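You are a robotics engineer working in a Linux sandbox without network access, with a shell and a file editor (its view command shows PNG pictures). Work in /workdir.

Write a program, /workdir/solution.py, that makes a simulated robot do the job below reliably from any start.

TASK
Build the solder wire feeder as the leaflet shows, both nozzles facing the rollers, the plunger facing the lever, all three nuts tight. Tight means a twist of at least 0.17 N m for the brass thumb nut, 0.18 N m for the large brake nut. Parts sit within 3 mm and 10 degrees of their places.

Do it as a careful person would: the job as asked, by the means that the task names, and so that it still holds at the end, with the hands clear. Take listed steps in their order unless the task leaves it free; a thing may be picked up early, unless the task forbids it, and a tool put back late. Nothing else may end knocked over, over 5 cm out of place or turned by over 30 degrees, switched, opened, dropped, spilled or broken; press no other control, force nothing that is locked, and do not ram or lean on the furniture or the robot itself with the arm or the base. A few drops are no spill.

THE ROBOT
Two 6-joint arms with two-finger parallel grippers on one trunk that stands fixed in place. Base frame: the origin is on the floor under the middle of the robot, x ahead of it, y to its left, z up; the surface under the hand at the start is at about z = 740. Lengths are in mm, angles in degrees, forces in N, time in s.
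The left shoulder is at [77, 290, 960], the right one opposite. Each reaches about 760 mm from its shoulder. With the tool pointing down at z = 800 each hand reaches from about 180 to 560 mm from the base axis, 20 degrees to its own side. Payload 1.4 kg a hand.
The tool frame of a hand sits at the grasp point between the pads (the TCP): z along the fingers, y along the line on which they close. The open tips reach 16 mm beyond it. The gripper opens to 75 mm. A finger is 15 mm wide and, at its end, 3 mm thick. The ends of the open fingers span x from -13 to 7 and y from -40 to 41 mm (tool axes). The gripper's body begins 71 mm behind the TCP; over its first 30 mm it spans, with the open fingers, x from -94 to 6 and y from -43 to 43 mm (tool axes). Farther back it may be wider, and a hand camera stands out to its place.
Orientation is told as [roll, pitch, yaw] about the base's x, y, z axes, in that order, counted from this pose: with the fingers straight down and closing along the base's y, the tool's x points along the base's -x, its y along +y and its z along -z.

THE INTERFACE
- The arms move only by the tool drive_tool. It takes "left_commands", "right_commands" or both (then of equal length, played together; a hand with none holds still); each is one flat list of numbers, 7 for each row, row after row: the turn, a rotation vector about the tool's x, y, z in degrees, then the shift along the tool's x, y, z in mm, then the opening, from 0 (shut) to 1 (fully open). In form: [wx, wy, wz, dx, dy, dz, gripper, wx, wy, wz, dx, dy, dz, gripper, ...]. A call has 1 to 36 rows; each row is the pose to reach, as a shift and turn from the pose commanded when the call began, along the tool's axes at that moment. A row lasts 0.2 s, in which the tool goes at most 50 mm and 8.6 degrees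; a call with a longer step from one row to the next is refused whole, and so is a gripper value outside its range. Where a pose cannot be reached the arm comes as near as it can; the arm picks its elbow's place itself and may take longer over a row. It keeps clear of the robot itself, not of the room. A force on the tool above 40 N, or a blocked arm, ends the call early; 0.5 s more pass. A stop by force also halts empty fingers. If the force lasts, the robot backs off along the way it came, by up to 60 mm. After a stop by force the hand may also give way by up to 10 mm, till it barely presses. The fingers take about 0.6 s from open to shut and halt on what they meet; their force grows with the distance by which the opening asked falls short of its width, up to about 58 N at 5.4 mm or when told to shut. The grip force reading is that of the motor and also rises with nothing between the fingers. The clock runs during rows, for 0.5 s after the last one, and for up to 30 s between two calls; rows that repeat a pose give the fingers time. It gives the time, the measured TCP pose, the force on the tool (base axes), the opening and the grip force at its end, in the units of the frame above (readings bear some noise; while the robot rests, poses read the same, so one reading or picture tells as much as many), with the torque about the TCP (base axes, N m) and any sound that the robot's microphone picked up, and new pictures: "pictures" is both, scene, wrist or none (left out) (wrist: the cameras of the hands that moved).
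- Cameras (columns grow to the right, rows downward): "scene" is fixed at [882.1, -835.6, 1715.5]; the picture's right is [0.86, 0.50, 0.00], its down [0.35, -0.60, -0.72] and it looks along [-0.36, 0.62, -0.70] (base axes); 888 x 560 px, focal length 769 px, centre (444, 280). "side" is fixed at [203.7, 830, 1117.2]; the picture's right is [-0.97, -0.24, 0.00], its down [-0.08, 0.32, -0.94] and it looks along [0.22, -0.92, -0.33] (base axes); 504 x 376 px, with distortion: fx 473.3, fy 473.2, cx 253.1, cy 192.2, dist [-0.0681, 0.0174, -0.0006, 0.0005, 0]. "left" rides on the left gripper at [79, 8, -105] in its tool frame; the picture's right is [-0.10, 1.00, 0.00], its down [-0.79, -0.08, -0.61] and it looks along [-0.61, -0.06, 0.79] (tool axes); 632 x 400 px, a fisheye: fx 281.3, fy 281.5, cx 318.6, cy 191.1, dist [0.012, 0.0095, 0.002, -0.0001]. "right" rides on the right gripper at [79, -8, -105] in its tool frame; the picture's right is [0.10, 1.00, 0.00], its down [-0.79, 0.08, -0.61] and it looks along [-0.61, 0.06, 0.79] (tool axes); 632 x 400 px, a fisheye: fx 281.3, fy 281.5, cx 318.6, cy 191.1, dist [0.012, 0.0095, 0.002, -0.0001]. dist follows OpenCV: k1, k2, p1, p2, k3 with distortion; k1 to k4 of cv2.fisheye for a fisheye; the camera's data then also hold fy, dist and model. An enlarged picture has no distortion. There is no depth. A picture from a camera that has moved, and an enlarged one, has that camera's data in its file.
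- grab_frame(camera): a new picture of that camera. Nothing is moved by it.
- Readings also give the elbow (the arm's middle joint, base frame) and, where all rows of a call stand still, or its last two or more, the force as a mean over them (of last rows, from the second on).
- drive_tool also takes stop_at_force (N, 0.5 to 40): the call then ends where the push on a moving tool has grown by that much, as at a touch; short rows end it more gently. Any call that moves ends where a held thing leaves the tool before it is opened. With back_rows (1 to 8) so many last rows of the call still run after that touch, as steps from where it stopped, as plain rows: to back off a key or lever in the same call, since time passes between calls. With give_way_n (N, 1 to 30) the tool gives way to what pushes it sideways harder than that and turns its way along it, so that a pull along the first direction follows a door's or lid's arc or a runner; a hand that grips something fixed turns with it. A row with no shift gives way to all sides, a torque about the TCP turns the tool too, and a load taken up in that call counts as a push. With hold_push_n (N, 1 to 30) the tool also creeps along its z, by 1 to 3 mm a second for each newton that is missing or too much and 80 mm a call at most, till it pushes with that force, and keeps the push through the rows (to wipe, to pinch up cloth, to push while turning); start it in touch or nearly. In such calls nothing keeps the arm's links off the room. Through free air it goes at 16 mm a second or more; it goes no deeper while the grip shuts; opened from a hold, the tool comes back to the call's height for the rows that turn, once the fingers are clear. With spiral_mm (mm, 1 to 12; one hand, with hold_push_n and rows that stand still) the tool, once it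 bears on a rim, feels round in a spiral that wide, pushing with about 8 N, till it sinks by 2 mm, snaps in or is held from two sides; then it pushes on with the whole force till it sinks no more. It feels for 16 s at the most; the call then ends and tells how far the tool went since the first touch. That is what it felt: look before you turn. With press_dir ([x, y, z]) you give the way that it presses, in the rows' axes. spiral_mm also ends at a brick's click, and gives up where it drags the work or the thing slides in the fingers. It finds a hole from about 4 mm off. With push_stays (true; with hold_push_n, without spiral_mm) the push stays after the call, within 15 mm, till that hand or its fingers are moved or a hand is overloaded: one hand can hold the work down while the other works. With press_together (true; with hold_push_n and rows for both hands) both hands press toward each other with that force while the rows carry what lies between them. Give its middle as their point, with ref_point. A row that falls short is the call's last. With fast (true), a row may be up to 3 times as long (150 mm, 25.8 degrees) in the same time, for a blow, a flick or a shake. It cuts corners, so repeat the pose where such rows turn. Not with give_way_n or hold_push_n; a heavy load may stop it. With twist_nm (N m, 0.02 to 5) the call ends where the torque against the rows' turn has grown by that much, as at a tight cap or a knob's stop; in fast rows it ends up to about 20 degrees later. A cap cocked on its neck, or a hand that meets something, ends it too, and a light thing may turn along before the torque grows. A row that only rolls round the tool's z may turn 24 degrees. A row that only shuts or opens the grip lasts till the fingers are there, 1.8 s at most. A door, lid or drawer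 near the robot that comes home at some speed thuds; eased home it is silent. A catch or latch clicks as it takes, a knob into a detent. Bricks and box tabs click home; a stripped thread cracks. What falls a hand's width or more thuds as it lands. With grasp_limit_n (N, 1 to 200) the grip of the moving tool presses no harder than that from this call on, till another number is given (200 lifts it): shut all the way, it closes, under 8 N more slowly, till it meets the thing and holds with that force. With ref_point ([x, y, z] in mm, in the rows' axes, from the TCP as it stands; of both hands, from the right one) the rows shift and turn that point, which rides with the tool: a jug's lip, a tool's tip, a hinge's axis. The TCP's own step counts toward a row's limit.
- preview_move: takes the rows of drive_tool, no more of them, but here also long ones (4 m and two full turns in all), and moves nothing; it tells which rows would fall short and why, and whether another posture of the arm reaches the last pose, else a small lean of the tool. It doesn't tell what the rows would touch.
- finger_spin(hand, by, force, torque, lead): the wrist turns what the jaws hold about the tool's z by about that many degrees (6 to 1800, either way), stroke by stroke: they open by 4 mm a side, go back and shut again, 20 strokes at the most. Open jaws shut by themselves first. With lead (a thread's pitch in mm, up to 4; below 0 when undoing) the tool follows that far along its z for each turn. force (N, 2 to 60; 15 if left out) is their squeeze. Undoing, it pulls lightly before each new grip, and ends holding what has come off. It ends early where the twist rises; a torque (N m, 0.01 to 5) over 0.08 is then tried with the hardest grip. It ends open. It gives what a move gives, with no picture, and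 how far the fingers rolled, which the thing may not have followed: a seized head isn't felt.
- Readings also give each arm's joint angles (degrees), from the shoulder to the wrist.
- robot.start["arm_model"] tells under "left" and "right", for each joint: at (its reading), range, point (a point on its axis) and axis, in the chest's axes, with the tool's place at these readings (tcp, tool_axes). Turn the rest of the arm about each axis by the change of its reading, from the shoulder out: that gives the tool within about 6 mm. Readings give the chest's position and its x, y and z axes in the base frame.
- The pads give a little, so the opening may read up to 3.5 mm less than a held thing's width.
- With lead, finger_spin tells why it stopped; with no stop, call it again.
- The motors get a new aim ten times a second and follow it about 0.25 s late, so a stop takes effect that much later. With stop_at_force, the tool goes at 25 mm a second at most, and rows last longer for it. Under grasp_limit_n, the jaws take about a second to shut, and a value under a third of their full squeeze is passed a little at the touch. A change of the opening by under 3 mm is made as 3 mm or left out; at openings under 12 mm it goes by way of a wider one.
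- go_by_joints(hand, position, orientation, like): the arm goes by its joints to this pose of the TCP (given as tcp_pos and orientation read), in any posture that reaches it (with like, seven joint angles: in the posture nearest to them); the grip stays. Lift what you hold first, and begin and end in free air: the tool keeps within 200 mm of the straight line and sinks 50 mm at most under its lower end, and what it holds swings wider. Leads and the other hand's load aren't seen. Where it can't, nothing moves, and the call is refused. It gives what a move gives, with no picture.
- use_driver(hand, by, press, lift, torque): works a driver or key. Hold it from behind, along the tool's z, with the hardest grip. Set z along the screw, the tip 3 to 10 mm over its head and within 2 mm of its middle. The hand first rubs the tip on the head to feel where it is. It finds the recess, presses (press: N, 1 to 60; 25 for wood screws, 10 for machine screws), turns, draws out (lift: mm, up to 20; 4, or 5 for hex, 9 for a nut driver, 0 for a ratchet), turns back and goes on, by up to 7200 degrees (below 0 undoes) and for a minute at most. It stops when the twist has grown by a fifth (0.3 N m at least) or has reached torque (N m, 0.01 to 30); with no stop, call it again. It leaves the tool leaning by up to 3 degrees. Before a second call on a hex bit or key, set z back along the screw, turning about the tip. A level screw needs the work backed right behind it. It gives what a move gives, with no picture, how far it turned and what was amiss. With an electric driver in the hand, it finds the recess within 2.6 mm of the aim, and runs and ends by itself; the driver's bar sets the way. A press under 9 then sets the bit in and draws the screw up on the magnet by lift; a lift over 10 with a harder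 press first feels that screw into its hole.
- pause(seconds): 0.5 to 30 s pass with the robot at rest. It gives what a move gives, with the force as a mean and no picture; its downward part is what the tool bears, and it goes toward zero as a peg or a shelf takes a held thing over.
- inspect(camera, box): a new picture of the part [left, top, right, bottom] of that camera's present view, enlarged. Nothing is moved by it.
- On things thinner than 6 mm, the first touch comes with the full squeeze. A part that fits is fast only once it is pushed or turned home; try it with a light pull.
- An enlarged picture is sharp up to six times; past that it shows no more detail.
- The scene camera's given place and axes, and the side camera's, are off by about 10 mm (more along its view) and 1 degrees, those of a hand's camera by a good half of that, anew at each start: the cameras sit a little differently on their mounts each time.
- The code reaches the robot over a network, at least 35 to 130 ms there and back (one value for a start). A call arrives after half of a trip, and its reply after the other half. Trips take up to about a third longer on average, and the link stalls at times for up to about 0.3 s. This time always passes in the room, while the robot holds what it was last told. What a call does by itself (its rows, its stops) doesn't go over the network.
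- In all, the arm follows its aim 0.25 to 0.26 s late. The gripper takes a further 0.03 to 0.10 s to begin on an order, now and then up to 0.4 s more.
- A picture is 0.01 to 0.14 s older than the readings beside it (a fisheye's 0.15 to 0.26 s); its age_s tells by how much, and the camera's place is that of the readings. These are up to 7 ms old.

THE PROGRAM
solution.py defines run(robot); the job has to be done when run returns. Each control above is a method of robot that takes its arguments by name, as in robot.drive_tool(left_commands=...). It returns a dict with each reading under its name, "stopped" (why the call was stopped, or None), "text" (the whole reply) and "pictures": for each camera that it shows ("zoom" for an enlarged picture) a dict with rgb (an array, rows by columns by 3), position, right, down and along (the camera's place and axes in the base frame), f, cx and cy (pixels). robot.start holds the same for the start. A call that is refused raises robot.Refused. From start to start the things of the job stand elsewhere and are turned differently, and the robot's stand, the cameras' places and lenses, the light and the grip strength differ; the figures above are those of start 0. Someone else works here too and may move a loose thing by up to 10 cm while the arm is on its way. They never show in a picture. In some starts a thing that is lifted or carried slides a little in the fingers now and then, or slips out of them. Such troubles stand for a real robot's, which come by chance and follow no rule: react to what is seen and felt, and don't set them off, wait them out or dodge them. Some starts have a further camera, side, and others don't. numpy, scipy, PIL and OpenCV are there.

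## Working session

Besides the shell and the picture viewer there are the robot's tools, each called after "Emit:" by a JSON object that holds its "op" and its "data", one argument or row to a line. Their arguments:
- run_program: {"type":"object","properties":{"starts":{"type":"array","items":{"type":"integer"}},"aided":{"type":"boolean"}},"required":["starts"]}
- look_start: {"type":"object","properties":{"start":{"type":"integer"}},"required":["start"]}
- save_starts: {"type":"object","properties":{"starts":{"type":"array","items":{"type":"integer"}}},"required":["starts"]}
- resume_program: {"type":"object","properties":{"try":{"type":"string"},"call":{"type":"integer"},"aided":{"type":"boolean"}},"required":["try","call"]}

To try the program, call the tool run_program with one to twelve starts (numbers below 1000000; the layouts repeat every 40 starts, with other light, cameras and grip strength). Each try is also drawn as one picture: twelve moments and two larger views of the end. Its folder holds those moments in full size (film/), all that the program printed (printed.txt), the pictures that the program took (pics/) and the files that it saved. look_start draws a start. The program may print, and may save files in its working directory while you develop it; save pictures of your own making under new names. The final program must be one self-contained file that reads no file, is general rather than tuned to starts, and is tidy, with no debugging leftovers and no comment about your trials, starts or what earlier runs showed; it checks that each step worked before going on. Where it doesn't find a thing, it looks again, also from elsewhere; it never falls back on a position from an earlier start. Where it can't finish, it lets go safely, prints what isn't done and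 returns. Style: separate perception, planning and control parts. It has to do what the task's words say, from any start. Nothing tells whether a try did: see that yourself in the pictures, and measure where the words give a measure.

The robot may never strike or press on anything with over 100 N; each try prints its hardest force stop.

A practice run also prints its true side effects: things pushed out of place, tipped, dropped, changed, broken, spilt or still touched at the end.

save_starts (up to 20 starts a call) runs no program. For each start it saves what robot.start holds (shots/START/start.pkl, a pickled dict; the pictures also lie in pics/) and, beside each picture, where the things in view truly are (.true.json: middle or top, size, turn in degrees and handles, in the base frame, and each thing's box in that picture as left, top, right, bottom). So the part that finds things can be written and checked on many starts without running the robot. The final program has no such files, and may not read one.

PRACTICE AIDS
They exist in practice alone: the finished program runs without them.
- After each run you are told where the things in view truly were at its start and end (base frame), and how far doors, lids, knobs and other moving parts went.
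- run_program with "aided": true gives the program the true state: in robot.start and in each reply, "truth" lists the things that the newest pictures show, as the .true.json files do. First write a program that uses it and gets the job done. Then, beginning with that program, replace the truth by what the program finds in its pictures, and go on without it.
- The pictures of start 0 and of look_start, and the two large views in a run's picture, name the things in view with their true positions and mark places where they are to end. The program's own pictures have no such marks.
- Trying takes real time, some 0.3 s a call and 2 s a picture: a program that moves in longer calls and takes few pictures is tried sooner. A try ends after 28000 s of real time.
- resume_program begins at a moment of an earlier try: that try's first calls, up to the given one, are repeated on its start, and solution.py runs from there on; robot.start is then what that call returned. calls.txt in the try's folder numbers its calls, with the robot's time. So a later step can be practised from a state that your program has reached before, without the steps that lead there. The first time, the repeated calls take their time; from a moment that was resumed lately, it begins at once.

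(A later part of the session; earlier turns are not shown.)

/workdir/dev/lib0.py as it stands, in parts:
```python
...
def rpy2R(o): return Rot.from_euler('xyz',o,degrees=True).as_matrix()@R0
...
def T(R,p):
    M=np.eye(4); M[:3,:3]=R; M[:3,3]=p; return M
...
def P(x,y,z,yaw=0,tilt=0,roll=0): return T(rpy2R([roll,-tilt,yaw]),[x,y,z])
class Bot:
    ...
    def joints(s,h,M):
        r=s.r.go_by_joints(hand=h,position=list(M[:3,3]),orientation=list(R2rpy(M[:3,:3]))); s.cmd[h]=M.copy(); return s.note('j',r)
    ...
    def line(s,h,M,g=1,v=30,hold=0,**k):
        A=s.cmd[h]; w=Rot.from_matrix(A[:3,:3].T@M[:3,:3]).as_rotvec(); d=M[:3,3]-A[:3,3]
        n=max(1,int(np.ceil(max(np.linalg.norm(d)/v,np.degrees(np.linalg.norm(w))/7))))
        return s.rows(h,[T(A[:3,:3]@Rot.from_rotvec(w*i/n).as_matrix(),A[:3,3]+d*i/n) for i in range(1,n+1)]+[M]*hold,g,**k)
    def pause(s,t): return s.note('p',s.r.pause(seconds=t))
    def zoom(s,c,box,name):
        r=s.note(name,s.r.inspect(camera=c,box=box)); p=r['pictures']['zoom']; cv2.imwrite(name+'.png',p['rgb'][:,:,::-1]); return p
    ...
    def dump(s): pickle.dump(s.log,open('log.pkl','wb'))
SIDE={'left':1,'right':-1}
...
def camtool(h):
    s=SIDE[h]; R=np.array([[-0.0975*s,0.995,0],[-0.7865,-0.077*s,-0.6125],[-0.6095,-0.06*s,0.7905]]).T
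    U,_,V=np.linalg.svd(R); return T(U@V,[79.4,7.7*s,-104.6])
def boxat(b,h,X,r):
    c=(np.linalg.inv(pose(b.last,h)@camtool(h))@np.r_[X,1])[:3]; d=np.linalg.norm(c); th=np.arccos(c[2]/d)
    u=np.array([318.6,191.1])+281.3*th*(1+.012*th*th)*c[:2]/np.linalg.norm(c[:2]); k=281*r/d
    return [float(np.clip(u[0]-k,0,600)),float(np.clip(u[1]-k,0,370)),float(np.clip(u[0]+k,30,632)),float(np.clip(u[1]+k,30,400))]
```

```bash
cd /workdir && cat src/c_edges.py dev/lib0.py dev/common.py dev/mont.py
```

```text
# =============================================================================
# Perception: fitting the edges of known shapes to pictures
# =============================================================================

class Picture:
    """An undistorted picture; poses given to it are in the camera's frame."""

    def __init__(self, data):
        self.rgb = np.asarray(data["rgb"])
        self.smooth = cv2.GaussianBlur(self.rgb.astype(np.float32), (0, 0), 0.7)
        self.f = data["f"]
        self.centre = np.array([data["cx"], data["cy"]]) - 0.5
        self.size = np.array(self.rgb.shape[1::-1])

    def project(self, points):
        return self.f * points[..., :2] / np.maximum(points[..., 2:], 1.0) + self.centre

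    def rays(self, pixels):
        flat = (np.asarray(pixels, float) - self.centre) / self.f
        return np.concatenate([flat, np.ones_like(flat[..., :1])], axis=-1)

    def shows(self, pixels, border=3):
        return ((pixels > border) & (pixels < self.size - 1 - border)).all(-1)

    def colours(self, pixels):
        return cv2.remap(self.smooth, pixels.astype(np.float32), None, cv2.INTER_LINEAR,
                         borderMode=cv2.BORDER_REPLICATE)


class Outline:
    """The edge samples of a shape that one picture shows, a few pixels apart."""

    STEP = 0.5

    def __init__(self, picture, shape, pose, blockers=(), spacing=4.0):
        self.picture = picture
        eye = inv(pose)[:3, 3]
        index = shape.facing(eye)
        pixels = picture.project(apply(pose, shape.samples[index, :3]))
        ahead = picture.project(apply(pose, shape.samples[index, :3] + shape.samples[index, 3:6])) - pixels
        length = norm(ahead, axis=1) * picture.shows(pixels)
        keep = np.flatnonzero(np.diff(np.cumsum(length) // spacing, prepend=0) > 0)
        keep = keep[~shape.hides(eye, shape.samples[index[keep], :3], -0.06)]
        for other, other_pose, margin in blockers:
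            into = inv(other_pose) @ pose
            keep = keep[~other.hides(apply(into, eye), apply(into, shape.samples[index[keep], :3]), margin)]
        self.index = index[keep]
        self.points = shape.samples[self.index, :3]
        self.weight = shape.samples[self.index, 13]
        self.pixels = pixels[keep]
        self.along = ahead[keep] / length[keep, None]
        self.normal = self.along[:, ::-1] * (1, -1)

    def __len__(self):
        return len(self.index)

    def contrast(self, reach):
        """Offsets along the normals, and how clear an edge of the right direction lies at each."""
        offsets = np.arange(-np.ceil(reach) - 1.5, np.ceil(reach) + 1.6, self.STEP)
        line = self.pixels[:, None] + offsets[:, None] * self.normal[:, None]
        before, middle, after = (self.picture.colours(line + k * self.along[:, None]) for k in (-1.5, 0, 1.5))
        mean = (before + middle + after) / 3
        across = norm(mean[:, 2:] - mean[:, :-2], axis=2)
        lengthwise = norm(after - before, axis=2)[:, 1:-1] / 3
        return offsets[1:-1], np.maximum(across - lengthwise, 0)

    def match(self, spread):
        """Find the likeliest edge near each sample, given its spread in pixels."""
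        offsets, contrast = self.contrast(min(2.5 * spread.max(), 60))
        low, mid, high = contrast[:, :-2], contrast[:, 1:-1], contrast[:, 2:]
        offsets = offsets[1:-1]
        wide = cv2.dilate(contrast, np.ones((1, 11), np.uint8))[:, 1:-1]
        peak = (mid > low) & (mid >= high) & (mid > 2.0) & (mid > 0.45 * wide)
        peak &= np.abs(offsets) <= 2.5 * spread[:, None]
        score = peak * mid / (mid + 15) * np.exp(-0.5 * (offsets / spread[:, None]) ** 2)
        best = score.argmax(1)
        low, mid, high, found = (a[np.arange(len(best)), best] for a in (low, mid, high, peak))
        fraction = 0.5 * (low - high) / np.minimum(low - 2 * mid + high, -1e-6)
        self.edge = self.pixels + (found * (offsets[best] + self.STEP * fraction))[:, None] * self.normal
        self.trust = found * mid ** 2 / (mid ** 2 + 30)

    def misfit(self, pose):
        return ((self.edge - self.picture.project(apply(pose, self.points))) * self.normal).sum(1)

    def slopes(self, pose):
        """Pixels that each sample moves along its normal for a twist in the shape's frame."""
        p = apply(pose, self.points)
        pull = np.c_[self.normal, -(self.normal * p[:, :2]).sum(1) / p[:, 2]] * self.picture.f / p[:, 2:]
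        pull = pull @ pose[:3, :3]
        return np.c_[pull, np.radians(np.cross(self.points, pull))]


@dataclass
class Fit:
    pose: np.ndarray
    support: float = 0.0
    count: int = 0
    covariance: np.ndarray = field(default_factory=lambda: np.eye(6) * 1e4)


def fit_edges(pictures, shape, guess, doubt, blockers=(), start=None, search=None, rounds=7):
    """Refine a pose. doubt is the guess's spread and search that of the start, as twists or covariances."""
    doubt, search = (np.diag(np.square(d)) if np.ndim(d) == 1 else d
                     for d in (doubt, doubt if search is None else search))
    pose, stiffness = guess if start is None else start, inv(doubt)
    for narrowing in np.r_[0.6 ** np.arange(rounds - 2), 0, 0]:
        outlines = [o for o in (Outline(p, shape, pose, blockers) for p in pictures) if len(o) > 3]
        if not outlines:
            return Fit(pose)
        spreads = []
        for outline in outlines:
            slopes = outline.slopes(pose)
            spreads.append(np.hypot(narrowing * np.sqrt((slopes @ search * slopes).sum(1)), 1.2))
            outline.match(spreads[-1])
        spread = np.concatenate(spreads)
        trust = np.concatenate([o.trust for o in outlines])
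        worth = np.concatenate([o.weight for o in outlines])
        for width in (1.0, 0.6, 0.4, 0.35, 0.35):
            misfit = np.concatenate([o.misfit(pose) for o in outlines])
            slopes = np.vstack([o.slopes(pose) for o in outlines])
            weight = trust * worth / (1 + (misfit / (width * spread)) ** 2) ** 1.5 / (0.5 + 0.4 * spread) ** 2
            information = slopes.T @ (slopes * weight[:, None]) + stiffness
            pull = slopes.T @ (weight * misfit) - stiffness @ to_twist(inv(guess) @ pose)
            pose = pose @ from_twist(np.linalg.solve(information, pull))
    agrees = (np.abs(misfit) < 1.0) & (trust > 0.2)
    return Fit(pose, float(worth @ agrees / worth.sum()), int(agrees.sum()), inv(information))
import numpy as np, cv2, pickle, time
from scipy.spatial.transform import Rotation as Rot
R0=np.diag([-1.,1,-1])
def rpy2R(o): return Rot.from_euler('xyz',o,degrees=True).as_matrix()@R0
def R2rpy(R): return Rot.from_matrix(R@R0).as_euler('xyz',degrees=True)
def T(R,p):
    M=np.eye(4); M[:3,:3]=R; M[:3,3]=p; return M
def pose(r,h): return T(rpy2R(r[h+'_orientation']),r[h+'_tcp_pos'])
def P(x,y,z,yaw=0,tilt=0,roll=0): return T(rpy2R([roll,-tilt,yaw]),[x,y,z])
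class Bot:
    def __init__(s,robot):
        s.r=robot; s.last=robot.start; s.cmd={h:pose(s.last,h) for h in('left','right')}; s.log=[]
    def note(s,tag,r):
        if 'left_tcp_pos' in r: s.last=r
        s.log.append((tag,{h:s.cmd[h].copy() for h in s.cmd},r,{k:v for k,v in s.last.items() if k!='pictures'})); return r
    def joints(s,h,M):
        r=s.r.go_by_joints(hand=h,position=list(M[:3,3]),orientation=list(R2rpy(M[:3,:3]))); s.cmd[h]=M.copy(); return s.note('j',r)
    def rows(s,h,Ms,g,**k):
        rows=[]
        for M in Ms:
            D=np.linalg.inv(s.cmd[h])@M
            rows+=list(Rot.from_matrix(D[:3,:3]).as_rotvec(degrees=True))+list(D[:3,3])+[g]
        r=s.r.drive_tool(**{h+'_commands':[float(x) for x in rows]},**k); s.cmd[h]=Ms[-1].copy(); return s.note('d',r)
    def line(s,h,M,g=1,v=30,hold=0,**k):
        A=s.cmd[h]; w=Rot.from_matrix(A[:3,:3].T@M[:3,:3]).as_rotvec(); d=M[:3,3]-A[:3,3]
        n=max(1,int(np.ceil(max(np.linalg.norm(d)/v,np.degrees(np.linalg.norm(w))/7))))
        return s.rows(h,[T(A[:3,:3]@Rot.from_rotvec(w*i/n).as_matrix(),A[:3,3]+d*i/n) for i in range(1,n+1)]+[M]*hold,g,**k)
    def pause(s,t): return s.note('p',s.r.pause(seconds=t))
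    def zoom(s,c,box,name):
        r=s.note(name,s.r.inspect(camera=c,box=box)); p=r['pictures']['zoom']; cv2.imwrite(name+'.png',p['rgb'][:,:,::-1]); return p
    def grab(s,c,name):
        r=s.note(name,s.r.grab_frame(camera=c)); p=r['pictures'][c]; cv2.imwrite(name+'.png',p['rgb'][:,:,::-1]); return p
    def show(s,h,tag=''):
        M=pose(s.last,h); C=s.cmd[h]
        print(tag,'t',s.last['t'],'err',(M[:3,3]-C[:3,3]).round(1),Rot.from_matrix(M[:3,:3]@C[:3,:3].T).as_rotvec(degrees=True).round(1),'F',s.last[h+'_contact_force'],s.last[h+'_ft_torque'],'q',s.last[h+'_joint angles'],s.last[h+'_opening'],s.last['stopped'])
    def dump(s): pickle.dump(s.log,open('log.pkl','wb'))
SIDE={'left':1,'right':-1}
def rx(d): c,s=np.cos(np.radians(d)),np.sin(np.radians(d)); return np.array([[1,0,0],[0,c,-s],[0,s,c]])
def ry(d): c,s=np.cos(np.radians(d)),np.sin(np.radians(d)); return np.array([[c,0,s],[0,1,0],[-s,0,c]])
def rz(d): c,s=np.cos(np.radians(d)),np.sin(np.radians(d)); return np.array([[c,-s,0],[s,c,0],[0,0,1]])
def fk(h,q):
    s=SIDE[h]
    R=rz(-s*q[0]); p=np.array([59.76,s*300,960.28])+R@[20,0,0]
    R=R@ry(q[1]); p=p+R@[0,0,264]
    R=R@ry(q[2]); p=p+R@[-60,0,245]
    R=R@ry(q[3]); p=p+R@[0,0,74.73]
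    R=R@rx(-s*(q[4]-90))@rz(-s*q[5]); p=p+R@[43.75,0,165.8]
    return T(R,p)
def ik(h,M):
    s=SIDE[h]; R=M[:3,:3]; W=M[:3,3]-R@[43.75,0,165.8]-[59.76,s*300,960.28]
    az=np.degrees(np.arctan2(W[1],W[0])); L=rz(-az)@R
    pitch=np.degrees(np.arctan2(L[0,2],L[2,2]))%360
    K=ry(-pitch)@L
    a=np.degrees(np.arctan2(-K[1,2],K[2,2])); c=np.degrees(np.arctan2(-K[0,1],K[0,0]))
    r=np.hypot(W[0],W[1])-20-74.73*np.sin(np.radians(pitch)); z=W[2]-74.73*np.cos(np.radians(pitch))
    l2=np.hypot(245,60); e=np.arccos(np.clip((r*r+z*z-264**2-l2**2)/(2*264*l2),-1,1))
    q1=np.degrees(np.arctan2(r,z)-np.arctan2(l2*np.sin(e),264+l2*np.cos(e))); q2=np.degrees(e+np.arctan2(60,245))
    return np.array([-s*az,q1,q2,pitch-q1-q2,90-s*a,-s*c])
def qread(r,h): return np.delete(np.array(r[h+'_joint angles']),2)
def jac(h,q):
    M=fk(h,q); J=np.zeros((6,6))
    for j in range(6):
        d=np.array(q,float); d[j]+=.01; N=fk(h,d)
        J[:3,j]=(N[:3,3]-M[:3,3])/.01; J[3:,j]=Rot.from_matrix(N[:3,:3]@M[:3,:3].T).as_rotvec(degrees=True)/.01
    return J
def tau(r,h):
    J=jac(h,qread(r,h)); return J[:3].T@np.array(r[h+'_contact_force'])*57.3/1000+J[3:].T@np.array(r[h+'_ft_torque'])
def camtool(h):
    s=SIDE[h]; R=np.array([[-0.0975*s,0.995,0],[-0.7865,-0.077*s,-0.6125],[-0.6095,-0.06*s,0.7905]]).T
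    U,_,V=np.linalg.svd(R); return T(U@V,[79.4,7.7*s,-104.6])
def boxat(b,h,X,r):
    c=(np.linalg.inv(pose(b.last,h)@camtool(h))@np.r_[X,1])[:3]; d=np.linalg.norm(c); th=np.arccos(c[2]/d)
    u=np.array([318.6,191.1])+281.3*th*(1+.012*th*th)*c[:2]/np.linalg.norm(c[:2]); k=281*r/d
    return [float(np.clip(u[0]-k,0,600)),float(np.clip(u[1]-k,0,370)),float(np.clip(u[0]+k,30,632)),float(np.clip(u[1]+k,30,400))]
import sys,glob,pickle,os,time
sys.path.insert(0,'/workdir/dev')
for _f in sorted(glob.glob('/workdir/src/*.py')): exec(compile(open(_f).read(),_f,'exec'))
from mont import mont
from plot import panel,grid
np.set_printoptions(suppress=True,linewidth=200,precision=2)
def campose(p): return make_pose(np.c_[p['right'],p['down'],p['along']],p['position'])
def draw(pic,items,scale=1,blockers=()):
    im=cv2.resize(np.ascontiguousarray(pic.rgb[:,:,::-1]),None,fx=scale,fy=scale,interpolation=cv2.INTER_CUBIC)
    for shape,pose in items:
        o=Outline(pic,shape,pose,blockers)
        if not len(o): continue
        o.match(np.full(len(o),1.2)); m=o.misfit(pose)
        for u,e,t in zip(o.pixels,m,o.trust):
            cv2.circle(im,tuple(np.round(((u+.5)*scale-.5)*8).astype(int).tolist()),6,(0,255,0) if abs(e)<1 and t>.2 else (0,0,255),-1,cv2.LINE_AA,3)
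    return im
import lib0
def loadlog(d):
    L=pickle.load(open(f'/workdir/runs/{d}/log.pkl','rb'))
    return {t:(r['pictures']['zoom'],l,c) for t,c,r,l in L if 'zoom' in r.get('pictures',{})}
def bundle(views,shape,gauge=None,prior=0.5,show=True):
    """views: (pics,pose,blockers[,doubt]); solves per-piece shift and extents."""
    n=shape.piece.max()+1; A=[];b=[];w=[]
    lo=np.array([shape.samples[shape.piece==k,:3].min(0) if (shape.piece==k).any() else np.zeros(3) for k in range(n)]); hi=np.array([shape.samples[shape.piece==k,:3].max(0) if (shape.piece==k).any() else np.zeros(3) for k in range(n)])
    N=7*n+6*len(views); pcs=[]; S=np.full(N,1e-4); S[:7*n]=1/prior**2
    for i,v in enumerate(views):
        pics,pose,bl=v[:3]
        if len(v)>3: S[7*n+6*i:7*n+6*i+6]=1/np.square(v[3])
        for p in pics:
            o=Outline(p,shape,pose,bl,2.5)
            if len(o)<4: continue
            sp=np.full(len(o),max(1.2,0.45*p.f/np.median(apply(pose,o.points)[:,2]))); o.match(sp); J=o.slopes(pose); k=shape.piece[o.index]
            rel=(o.points-(lo+hi)[k]/2)/np.maximum((hi-lo)[k]/2,1e-3); M=np.zeros((len(o),N)); M[:,7*n+6*i:7*n+6*i+6]=J
            rnd=(abs((hi-lo)[k,0]-(hi-lo)[k,1])<.1); top=(rel[:,2]>.999)&rnd
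            rad=(J[:,:2]*rel[:,:2]).sum(1)
            cols=np.c_[J[:,0],J[:,1],np.where(rnd,rad*~top,J[:,0]*rel[:,0]),np.where(rnd,top*rad/np.maximum(norm(rel[:,:2],axis=1),.1),J[:,1]*rel[:,1]),J[:,2]*(1-rel[:,2])/2,J[:,2]*(1+rel[:,2])/2,0*rad]
            for c in range(7): M[np.arange(len(o)),7*k+c]=cols[:,c]
            A.append(M); b.append(o.misfit(pose)); w.append(o.trust); pcs.append(k)
    A=np.vstack(A); b=np.concatenate(b); w=np.concatenate(w); pcs=np.concatenate(pcs); x=np.zeros(N)
    for k,c in (gauge or []): S[7*k+c]=1e6
    for s in (3,2,1.5,1,.7,.6,.6,.6):
        W=w/(1+((b-A@x)/s)**2)**1.5; x=np.linalg.solve(A.T@(A*W[:,None])+np.diag(S),A.T@(W*b))
    r=b-A@x
    if show:
        print('piece centre | half | z | dx dy d(r|hx) d(rtop|hy) dz0 dz1 | n inl')
        for k in range(n):
            if (pcs==k).any(): print(k,((lo+hi)/2)[k,:2],((hi-lo)/2)[k,:2],lo[k,2].round(2),hi[k,2].round(2),'|',x[7*k:7*k+6],(pcs==k).sum(),np.mean(((abs(r)<1)&(w>.2))[pcs==k]).round(2))
    return x[7*n:].reshape(-1,6)
import sys,cv2,numpy as np
def mont(files,out,cols=2,rot=False,scale=1.0,label=True):
    ims=[cv2.imread(f) if isinstance(f,str) else f for f in files]
    if rot: ims=[np.ascontiguousarray(i[::-1,::-1]) for i in ims]
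    if scale!=1: ims=[cv2.resize(i,None,fx=scale,fy=scale,interpolation=cv2.INTER_AREA if scale<1 else cv2.INTER_CUBIC) for i in ims]
    h=max(i.shape[0] for i in ims); w=max(i.shape[1] for i in ims)
    rows=(len(ims)+cols-1)//cols
    M=np.zeros((rows*h,cols*w,3),np.uint8)
    for k,i in enumerate(ims):
        if label and isinstance(files[k],str): cv2.putText(i,files[k].split('/')[-1][:-4],(3,14),0,0.5,(0,255,255),1)
        M[k//cols*h:k//cols*h+i.shape[0],k%cols*w:k%cols*w+i.shape[1]]=i
    cv2.imwrite(out,M)
if __name__=='__main__':
    import argparse
    a=argparse.ArgumentParser(); a.add_argument('f',nargs='+'); a.add_argument('-c',type=int,default=2); a.add_argument('-r',action='store_true'); a.add_argument('-s',type=float,default=1); a.add_argument('-o',default='/workdir/dev/m.png')
    a=a.parse_args(); mont(a.f,a.o,a.c,a.r,a.s)
```

View /workdir/start0/pics/000_scene.png

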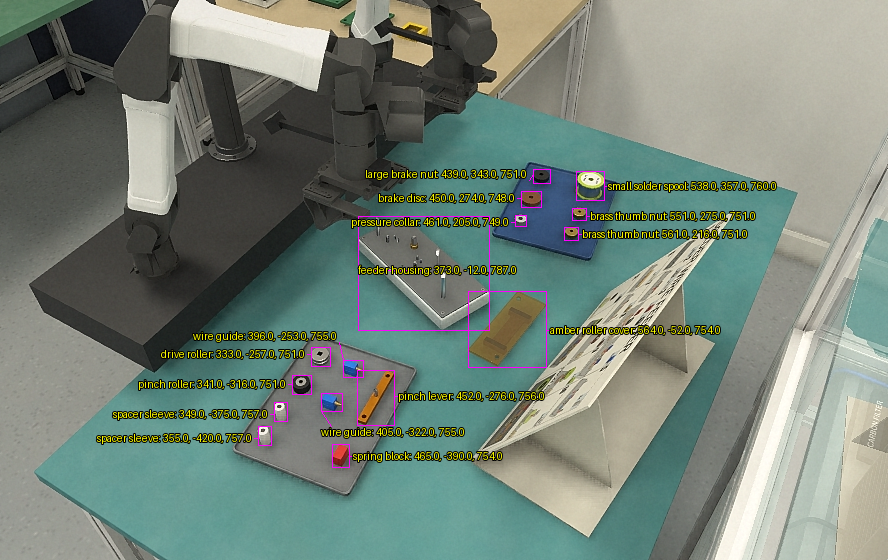

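```bash
cd /workdir && cat solution.py dev/ortho.py dev/plot.py; ls shots/0 shots/0/pics runs/010_start0 runs/011_start0; python3 -c "
import json;d=json.load(open('shots/0/pics/000_scene.true.json'));print(json.dumps(d)[:5000])"
```

```text
import sys; sys.path.insert(0,'/workdir/dev')
from lib0 import *
def run(robot):
    b=Bot(robot); h='right'
    def sh(M,d): N=M.copy(); N[:3,3]+=rz(41)@d; return N
    n=[0]
    def pic(): b.pause(.5); b.zoom(h,[148,0,488,250],f's{n[0]:03d}'); n[0]+=1
    try:
        b.joints('left',P(300,330,1000))
        M=P(380,-20,870,yaw=40,tilt=10)
        b.line(h,M); b.pause(1); pic()
        for k in range(8):
            b.rows(h,[sh(M,[0,0,z]) for z in (8,16,16,12,8,4,0,0,0)],1); pic()
        for k in range(8):
            b.rows(h,[sh(M,[-z/2,-z/2,z]) for z in (8,16,16,14,12,10,8,6,5,4,3,2,1,0,0)],1); pic()
        for d,m in (([0,0,-1.5],8),([.5,0,0],8),([-.5,0,0],10),([0,.5,0],8),([0,-.7,0],14)):
            for k in range(m):
                b.rows(h,[sh(b.cmd[h],d)],1); pic()
    finally: b.dump()
from common import *
import json
def truth(i):
    th={}
    for f in sorted(glob.glob(f'/workdir/shots/{i%40}/pics/*.true.json')):
        for t in json.load(open(f))['things']: th[(t['name'],tuple(t['centre']))]=t
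    return list(th.values())
if __name__=='__main__':
  ims=[]
  for i in range(40):
    p=pickle.load(open(f'shots/{i}/start.pkl','rb'))['pictures']['scene']; pic=Picture(p)
    X,Y=np.meshgrid(np.arange(900,100,-3.),np.arange(600,-600,-3.),indexing='ij')
    im=pic.colours(pic.project(apply(inv(campose(p)),np.dstack([X,Y,X*0+742])))).astype(np.uint8)[:,:,::-1].copy()
    for s in(1,-1): cv2.circle(im,(int((600-300*s)/3),int((900-60)/3)),int(525/3),(0,0,255))
    cv2.putText(im,str(i),(5,20),0,.7,(0,255,255),2); ims.append(im)
    T={t['name']:t for t in truth(i)}; t=T['feeder housing']; H=shift(*t['centre'])@rot_z(t['yaw'])
    d=lambda P:[int(np.hypot(P[0]-60,P[1]-300*s)) for s in (1,-1)]
    ds=[d(apply(H,P)) for P in([-24,-18,0],[106,18,0],[-88,20,0])]
    if max(min(x) for x in ds)>480 or min(d(T['amber roller cover']['centre']))>590: print(i,ds,'cover',d(T['amber roller cover']['centre']))
  mont([ims[i] for i in (0,1,2,3,6,7,8,11,12,16,17,20,21,22,23,24,26,28,30,38)],'dev/m.png',5)
import cv2,numpy as np
COL=[(200,0,0),(0,0,220),(0,150,0),(0,140,220),(160,0,160),(90,90,90)]
def panel(series,title='',w=600,h=260):
    im=np.full((h,w,3),255,np.uint8)
    series=[(np.arange(len(s)),np.array(s,float)) if not isinstance(s,tuple) else (np.array(s[0],float),np.array(s[1],float)) for s in series]
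    xs=np.concatenate([s[0] for s in series]); ys=np.concatenate([s[1] for s in series])
    x0,x1,y0,y1=np.nanmin(xs),np.nanmax(xs)+1e-9,np.nanmin(ys),np.nanmax(ys)+1e-9
    for k in range(5):
        y=y0+(y1-y0)*k/4; v=int(h-20-(h-40)*k/4); cv2.line(im,(50,v),(w,v),(220,220,220)); cv2.putText(im,f'{y:.2f}',(0,v+4),0,.4,(0,0,0))
        x=x0+(x1-x0)*k/4; cv2.putText(im,f'{x:.1f}',(int(40+(w-80)*k/4),h-4),0,.4,(0,0,0))
    for (x,y),c in zip(series,COL*3):
        ok=np.isfinite(y); p=np.c_[50+(x-x0)/(x1-x0)*(w-60),h-20-(y-y0)/(y1-y0)*(h-40)][ok].astype(np.int32)
        cv2.polylines(im,[p],False,c,1,cv2.LINE_AA)
        for a in p: cv2.circle(im,tuple(int(v) for v in a),2,c,-1)
    cv2.putText(im,title,(60,14),0,.5,(0,0,0)); return im
def grid(ps,cols=2,out='/workdir/dev/m.png'):
    while len(ps)%cols: ps.append(ps[0]*0+255)
    cv2.imwrite(out,np.vstack([np.hstack(ps[i:i+cols]) for i in range(0,len(ps),cols)]))
runs/010_start0:
calls.txt
film
film.png
g0.png
g1.png
g2.png
g3.png
log.pkl
o0.png
o15.png
o37.png
o75.png
pics
printed.txt
solution.py
v0w.png
v0z0.png
v0z1.png
v0z2.png
v0z3.png
v1w.png
v1z0.png
v1z1.png
v1z2.png
v1z3.png
v2w.png
v2z0.png
v2z1.png
v2z2.png
v2z3.png
v3w.png
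v3z0.png
v3z1.png
v3z2.png
v3z3.png
v4w.png
v4z0.png
v4z1.png
v4z2.png
v4z3.png

runs/011_start0:
calls.txt
film
film.png
log.pkl
pics
printed.txt
s000.png
s001.png
s002.png
s003.png
s004.png
s005.png
s006.png
s007.png
s008.png
s009.png
s010.png
s011.png
s012.png
s013.png
s014.png
s015.png
s016.png
s017.png
s018.png
s019.png
s020.png
s021.png
s022.png
s023.png
s024.png
s025.png
s026.png
s027.png
s028.png
s029.png
s030.png
s031.png
s032.png
s033.png
s034.png
s035.png
s036.png
s037.png
s038.png
s039.png
s040.png
s041.png
s042.png
s043.png
s044.png
s045.png
s046.png
s047.png
s048.png
s049.png
s050.png
s051.png
s052.png
s053.png
s054.png
s055.png
s056.png
s057.png
s058.png
s059.png
s060.png
s061.png
s062.png
s063.png
s064.png
solution.py

shots/0:
pics
start.pkl

shots/0/pics:
000_left.json
000_left.png
000_left.true.json
000_right.json
000_right.png
000_right.true.json
000_scene.json
000_scene.png
000_scene.true.json
000_side.json
000_side.png
000_side.true.json
{"time_s": 0.0, "things": [{"name": "feeder housing", "centre": [373.0, -12.0, 787.0], "size": [250.0, 104.0, 94.0], "yaw": 158.0, "tilt": 0, "foot_top_z": [740.0, 834.0], "box": [358, 216, 489, 330]}, {"name": "drive roller", "centre": [333.0, -257.0, 751.0], "size": [28.0, 28.0, 14.0], "yaw": -82.0, "tilt": 0, "foot_top_z": [744.0, 758.0], "box": [311, 347, 330, 366]}, {"name": "pinch lever", "centre": [452.0, -276.0, 756.0], "size": [100.0, 14.0, 25.0], "yaw": -82.0, "tilt": 0, "foot_top_z": [744.0, 769.0], "box": [357, 370, 394, 425]}, {"name": "pinch roller", "centre": [341.0, -316.0, 751.0], "size": [27.0, 27.0, 14.0], "yaw": -82.0, "tilt": 0, "foot_top_z": [744.0, 758.0], "box": [292, 375, 311, 394]}, {"name": "spring block", "centre": [465.0, -390.0, 754.0], "size": [22.0, 19.0, 20.0], "yaw": -82.0, "tilt":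 0, "foot_top_z": [744.0, 764.0], "box": [332, 444, 349, 467]}, {"name": "wire guide", "centre": [396.0, -253.0, 755.0], "size": [30.0, 12.0, 22.0], "yaw": 8.0, "tilt": 0, "foot_top_z": [744.0, 766.0], "box": [343, 360, 363, 377]}, {"name": "wire guide", "centre": [405.0, -322.0, 755.0], "size": [30.0, 12.0, 22.0], "yaw": 8.0, "tilt": 0, "foot_top_z": [744.0, 766.0], "box": [321, 393, 342, 411]}, {"name": "spacer sleeve", "centre": [349.0, -375.0, 757.0], "size": [15.0, 15.0, 27.0], "yaw": -82.0, "tilt": 0, "foot_top_z": [744.0, 771.0], "box": [274, 402, 287, 421]}, {"name": "spacer sleeve", "centre": [355.0, -420.0, 757.0], "size": [15.0, 15.0, 27.0], "yaw": -82.0, "tilt": 0, "foot_top_z": [744.0, 771.0], "box": [258, 426, 271, 445]}, {"name": "amber roller cover", "centre": [564.0, -52.0, 754.0], "size": [158.0, 56.0, 5.0], "yaw": -94.0, "tilt": 0, "foot_top_z": [752.0, 757.0], "box": [468, 291, 546, 367]}, {"name": "brake disc", "centre": [450.0, 274.0, 748.0], "size": [40.0, 40.0, 9.0], "yaw": -81.0, "tilt": 0, "foot_top_z": [744.0, 753.0], "box": [521, 191, 541, 207]}, {"name": "small solder spool", "centre": [538.0, 357.0, 760.0], "size": [52.0, 52.0, 32.0], "yaw": -81.0, "tilt": 0, "foot_top_z": [744.0, 776.0], "box": [576, 171, 604, 200]}, {"name": "pressure collar", "centre": [461.0, 205.0, 749.0], "size": [22.0, 22.0, 10.0], "yaw": -81.0, "tilt": 0, "foot_top_z": [744.0, 754.0], "box": [515, 215, 526, 226]}, {"name": "brass thumb nut", "centre": [551.0, 275.0, 751.0], "size": [25.0, 25.0, 15.0], "yaw": 99.0, "tilt": 0, "foot_top_z": [744.0, 759.0], "box": [572, 208, 586, 220]}, {"name": "brass thumb nut", "centre": [561.0, 216.0, 751.0], "size": [25.0, 25.0, 15.0], "yaw": 99.0, "tilt": 0, "foot_top_z": [744.0, 759.0], "box": [564, 227, 578, 240]}, {"name": "large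 brake nut", "centre": [439.0, 343.0, 751.0], "size": [34.0, 34.0, 15.0], "yaw": 99.0, "tilt": 0, "foot_top_z": [744.0, 759.0], "box": [533, 169, 550, 183]}]}
```

```bash
cd /workdir && cat > solution.py <<'EOF'
import sys; sys.path.insert(0,'/workdir/dev')
from lib0 import *
def run(robot):
    b=Bot(robot)
    def things():
        r=robot.grab_frame(camera='scene'); return r['truth']
    T0=robot.start['truth']; print(type(T0), str(T0)[:300])
    def asd(T):
        if isinstance(T,dict): T=T['things']
        return {t['name']:t['centre'] for t in T}
    D=asd(T0)
    try:
        b.joints('left',P(330,330,1000))
        for h,names,c in (('right',['drive roller','pinch lever','pinch roller','spring block','wire guide','spacer sleeve','amber roller cover'],(400,-330)),('left',['brake disc','small solder spool','pressure collar','brass thumb nut','large brake nut'],(490,280))):
            b.line(h,P(c[0]-20,c[1],950,tilt=-15)); b.pause(1); b.zoom(h,[118,0,518,250],h+'_survey')
            for n in names:
                for k,(yaw,tilt,dist,off) in enumerate(((0,0,170,22),(50,10,165,8),(-50,10,165,8),(0,30,190,0))):
                    D.update(asd(things())) if k==0 else None
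                    X=np.array(D[n]); R=rpy2R([0,-tilt,yaw]); C=camtool(h)
                    d=C[:3,:3]@[0,-np.sin(np.radians(off)),np.cos(np.radians(off))]
                    p=X-R@(C[:3,3]+d*dist); p[2]=max(p[2],800)
                    M=T(R,p)
                    up=b.cmd[h].copy(); up[2,3]=max(up[2,3],870 if 'cover' in n else 810)
                    if 'cover' in n: M[2,3]=max(M[2,3],860)
                    b.line(h,up); b.line(h,M); b.pause(1)
                    b.zoom(h,boxat(b,h,X,{'pinch lever':70,'amber roller cover':110,'small solder spool':50}.get(n,42)),n.replace(' ','_')+str(k))
            b.line(h,T(b.cmd[h][:3,:3],b.cmd[h][:3,3]+[0,0,80]))
            b.line(h,P(330,330*SIDE[h],1000))
    finally: b.dump()
EOF
```

```text
(no output)
```

Emit:
{"op": "run_program", "data": {
  "starts": [0],
  "aided": true
}}

```text
start 0: the program ran to its end; ended at 258 s after 215 calls; force stops 0; side effects: none; picture: runs/012_start0/film.png
truly, at the start (base frame, mm): feeder housing middle [373.0, -12.0, 787.0], turned 158.0 degrees; drive roller middle [333.0, -257.0, 751.0], turned -82.0 degrees; pinch lever middle [452.0, -276.0, 756.0], turned -82.0 degrees; pinch roller middle [341.0, -316.0, 751.0], turned -82.0 degrees; spring block middle [465.0, -390.0, 754.0], turned -82.0 degrees; wire guide middle [396.0, -253.0, 755.0], turned 8.0 degrees; wire guide middle [405.0, -322.0, 755.0], turned 8.0 degrees; spacer sleeve middle [349.0, -375.0, 757.0], turned -82.0 degrees; spacer sleeve middle [355.0, -420.0, 757.0], turned -82.0 degrees; amber roller cover middle [564.0, -52.0, 754.0], turned -94.0 degrees; brake disc middle [450.0, 274.0, 748.0], turned -81.0 degrees; small solder spool middle [538.0, 357.0, 760.0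], turned -81.0 degrees; pressure collar middle [461.0, 205.0, 749.0], turned -81.0 degrees; brass thumb nut middle [551.0, 275.0, 751.0], turned 99.0 degrees; brass thumb nut middle [561.0, 216.0, 751.0], turned 99.0 degrees; large brake nut middle [439.0, 343.0, 751.0], turned 99.0 degrees
truly, at the end (base frame, mm): feeder housing middle [373.0, -12.0, 787.0], turned 158.0 degrees; drive roller middle [333.0, -257.0, 751.0], turned -82.0 degrees; pinch lever middle [453.0, -276.0, 756.0], turned -82.0 degrees; pinch roller middle [341.0, -316.0, 751.0], turned -82.0 degrees; spring block middle [466.0, -390.0, 754.0], turned -83.0 degrees; wire guide middle [396.0, -253.0, 755.0], turned 8.0 degrees; wire guide middle [405.0, -322.0, 755.0], turned 8.0 degrees; spacer sleeve middle [349.0, -376.0, 757.0], turned -82.0 degrees; spacer sleeve middle [355.0, -420.0, 757.0], turned -82.0 degrees; amber roller cover middle [564.0, -52.0, 754.0], turned -94.0 degrees; brake disc middle [450.0, 274.0, 748.0], turned -81.0 degrees; small solder spool middle [538.0, 357.0, 760.0], turned -81.0 degrees; pressure collar middle [461.0, 205.0, 749.0], turned -81.0 degrees; brass thumb nut middle [551.0, 275.0, 751.0], turned 99.0 degrees; brass thumb nut middle [561.0, 216.0, 751.0], turned 99.0 degrees; large brake nut middle [439.0, 343.0, 751.0], turned 99.0 degrees
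<class 'list'> [{'name': 'feeder housing', 'centre': [373.0, -12.0, 787.0], 'size': [250.0, 104.0, 94.0], 'yaw': 158.0, 'tilt': 0, 'foot_top_z': [740.0, 834.0]}, {'name': 'drive roller', 'centre': [333.0, -257.0, 751.0], 'size': [28.0, 28.0, 14.0], 'yaw': -82.0, 'tilt': 0, 'foot_top_z': [744.0, 758.0]}, {'name': '
```

```bash
cd /workdir/runs/012_start0 && python3 ../../dev/mont.py drive_roller?.png pinch_lever?.png pinch_roller?.png spring_block?.png wire_guide?.png spacer_sleeve?.png -c 4 -r -s 0.62 -o /workdir/dev/m.png; python3 ../../dev/mont.py amber*?.png brake_disc?.png small*?.png pressure*?.png brass*?.png large*?.png -c 4 -r -s 0.62 -o /workdir/dev/m2.png
```

```text
(no output)
```

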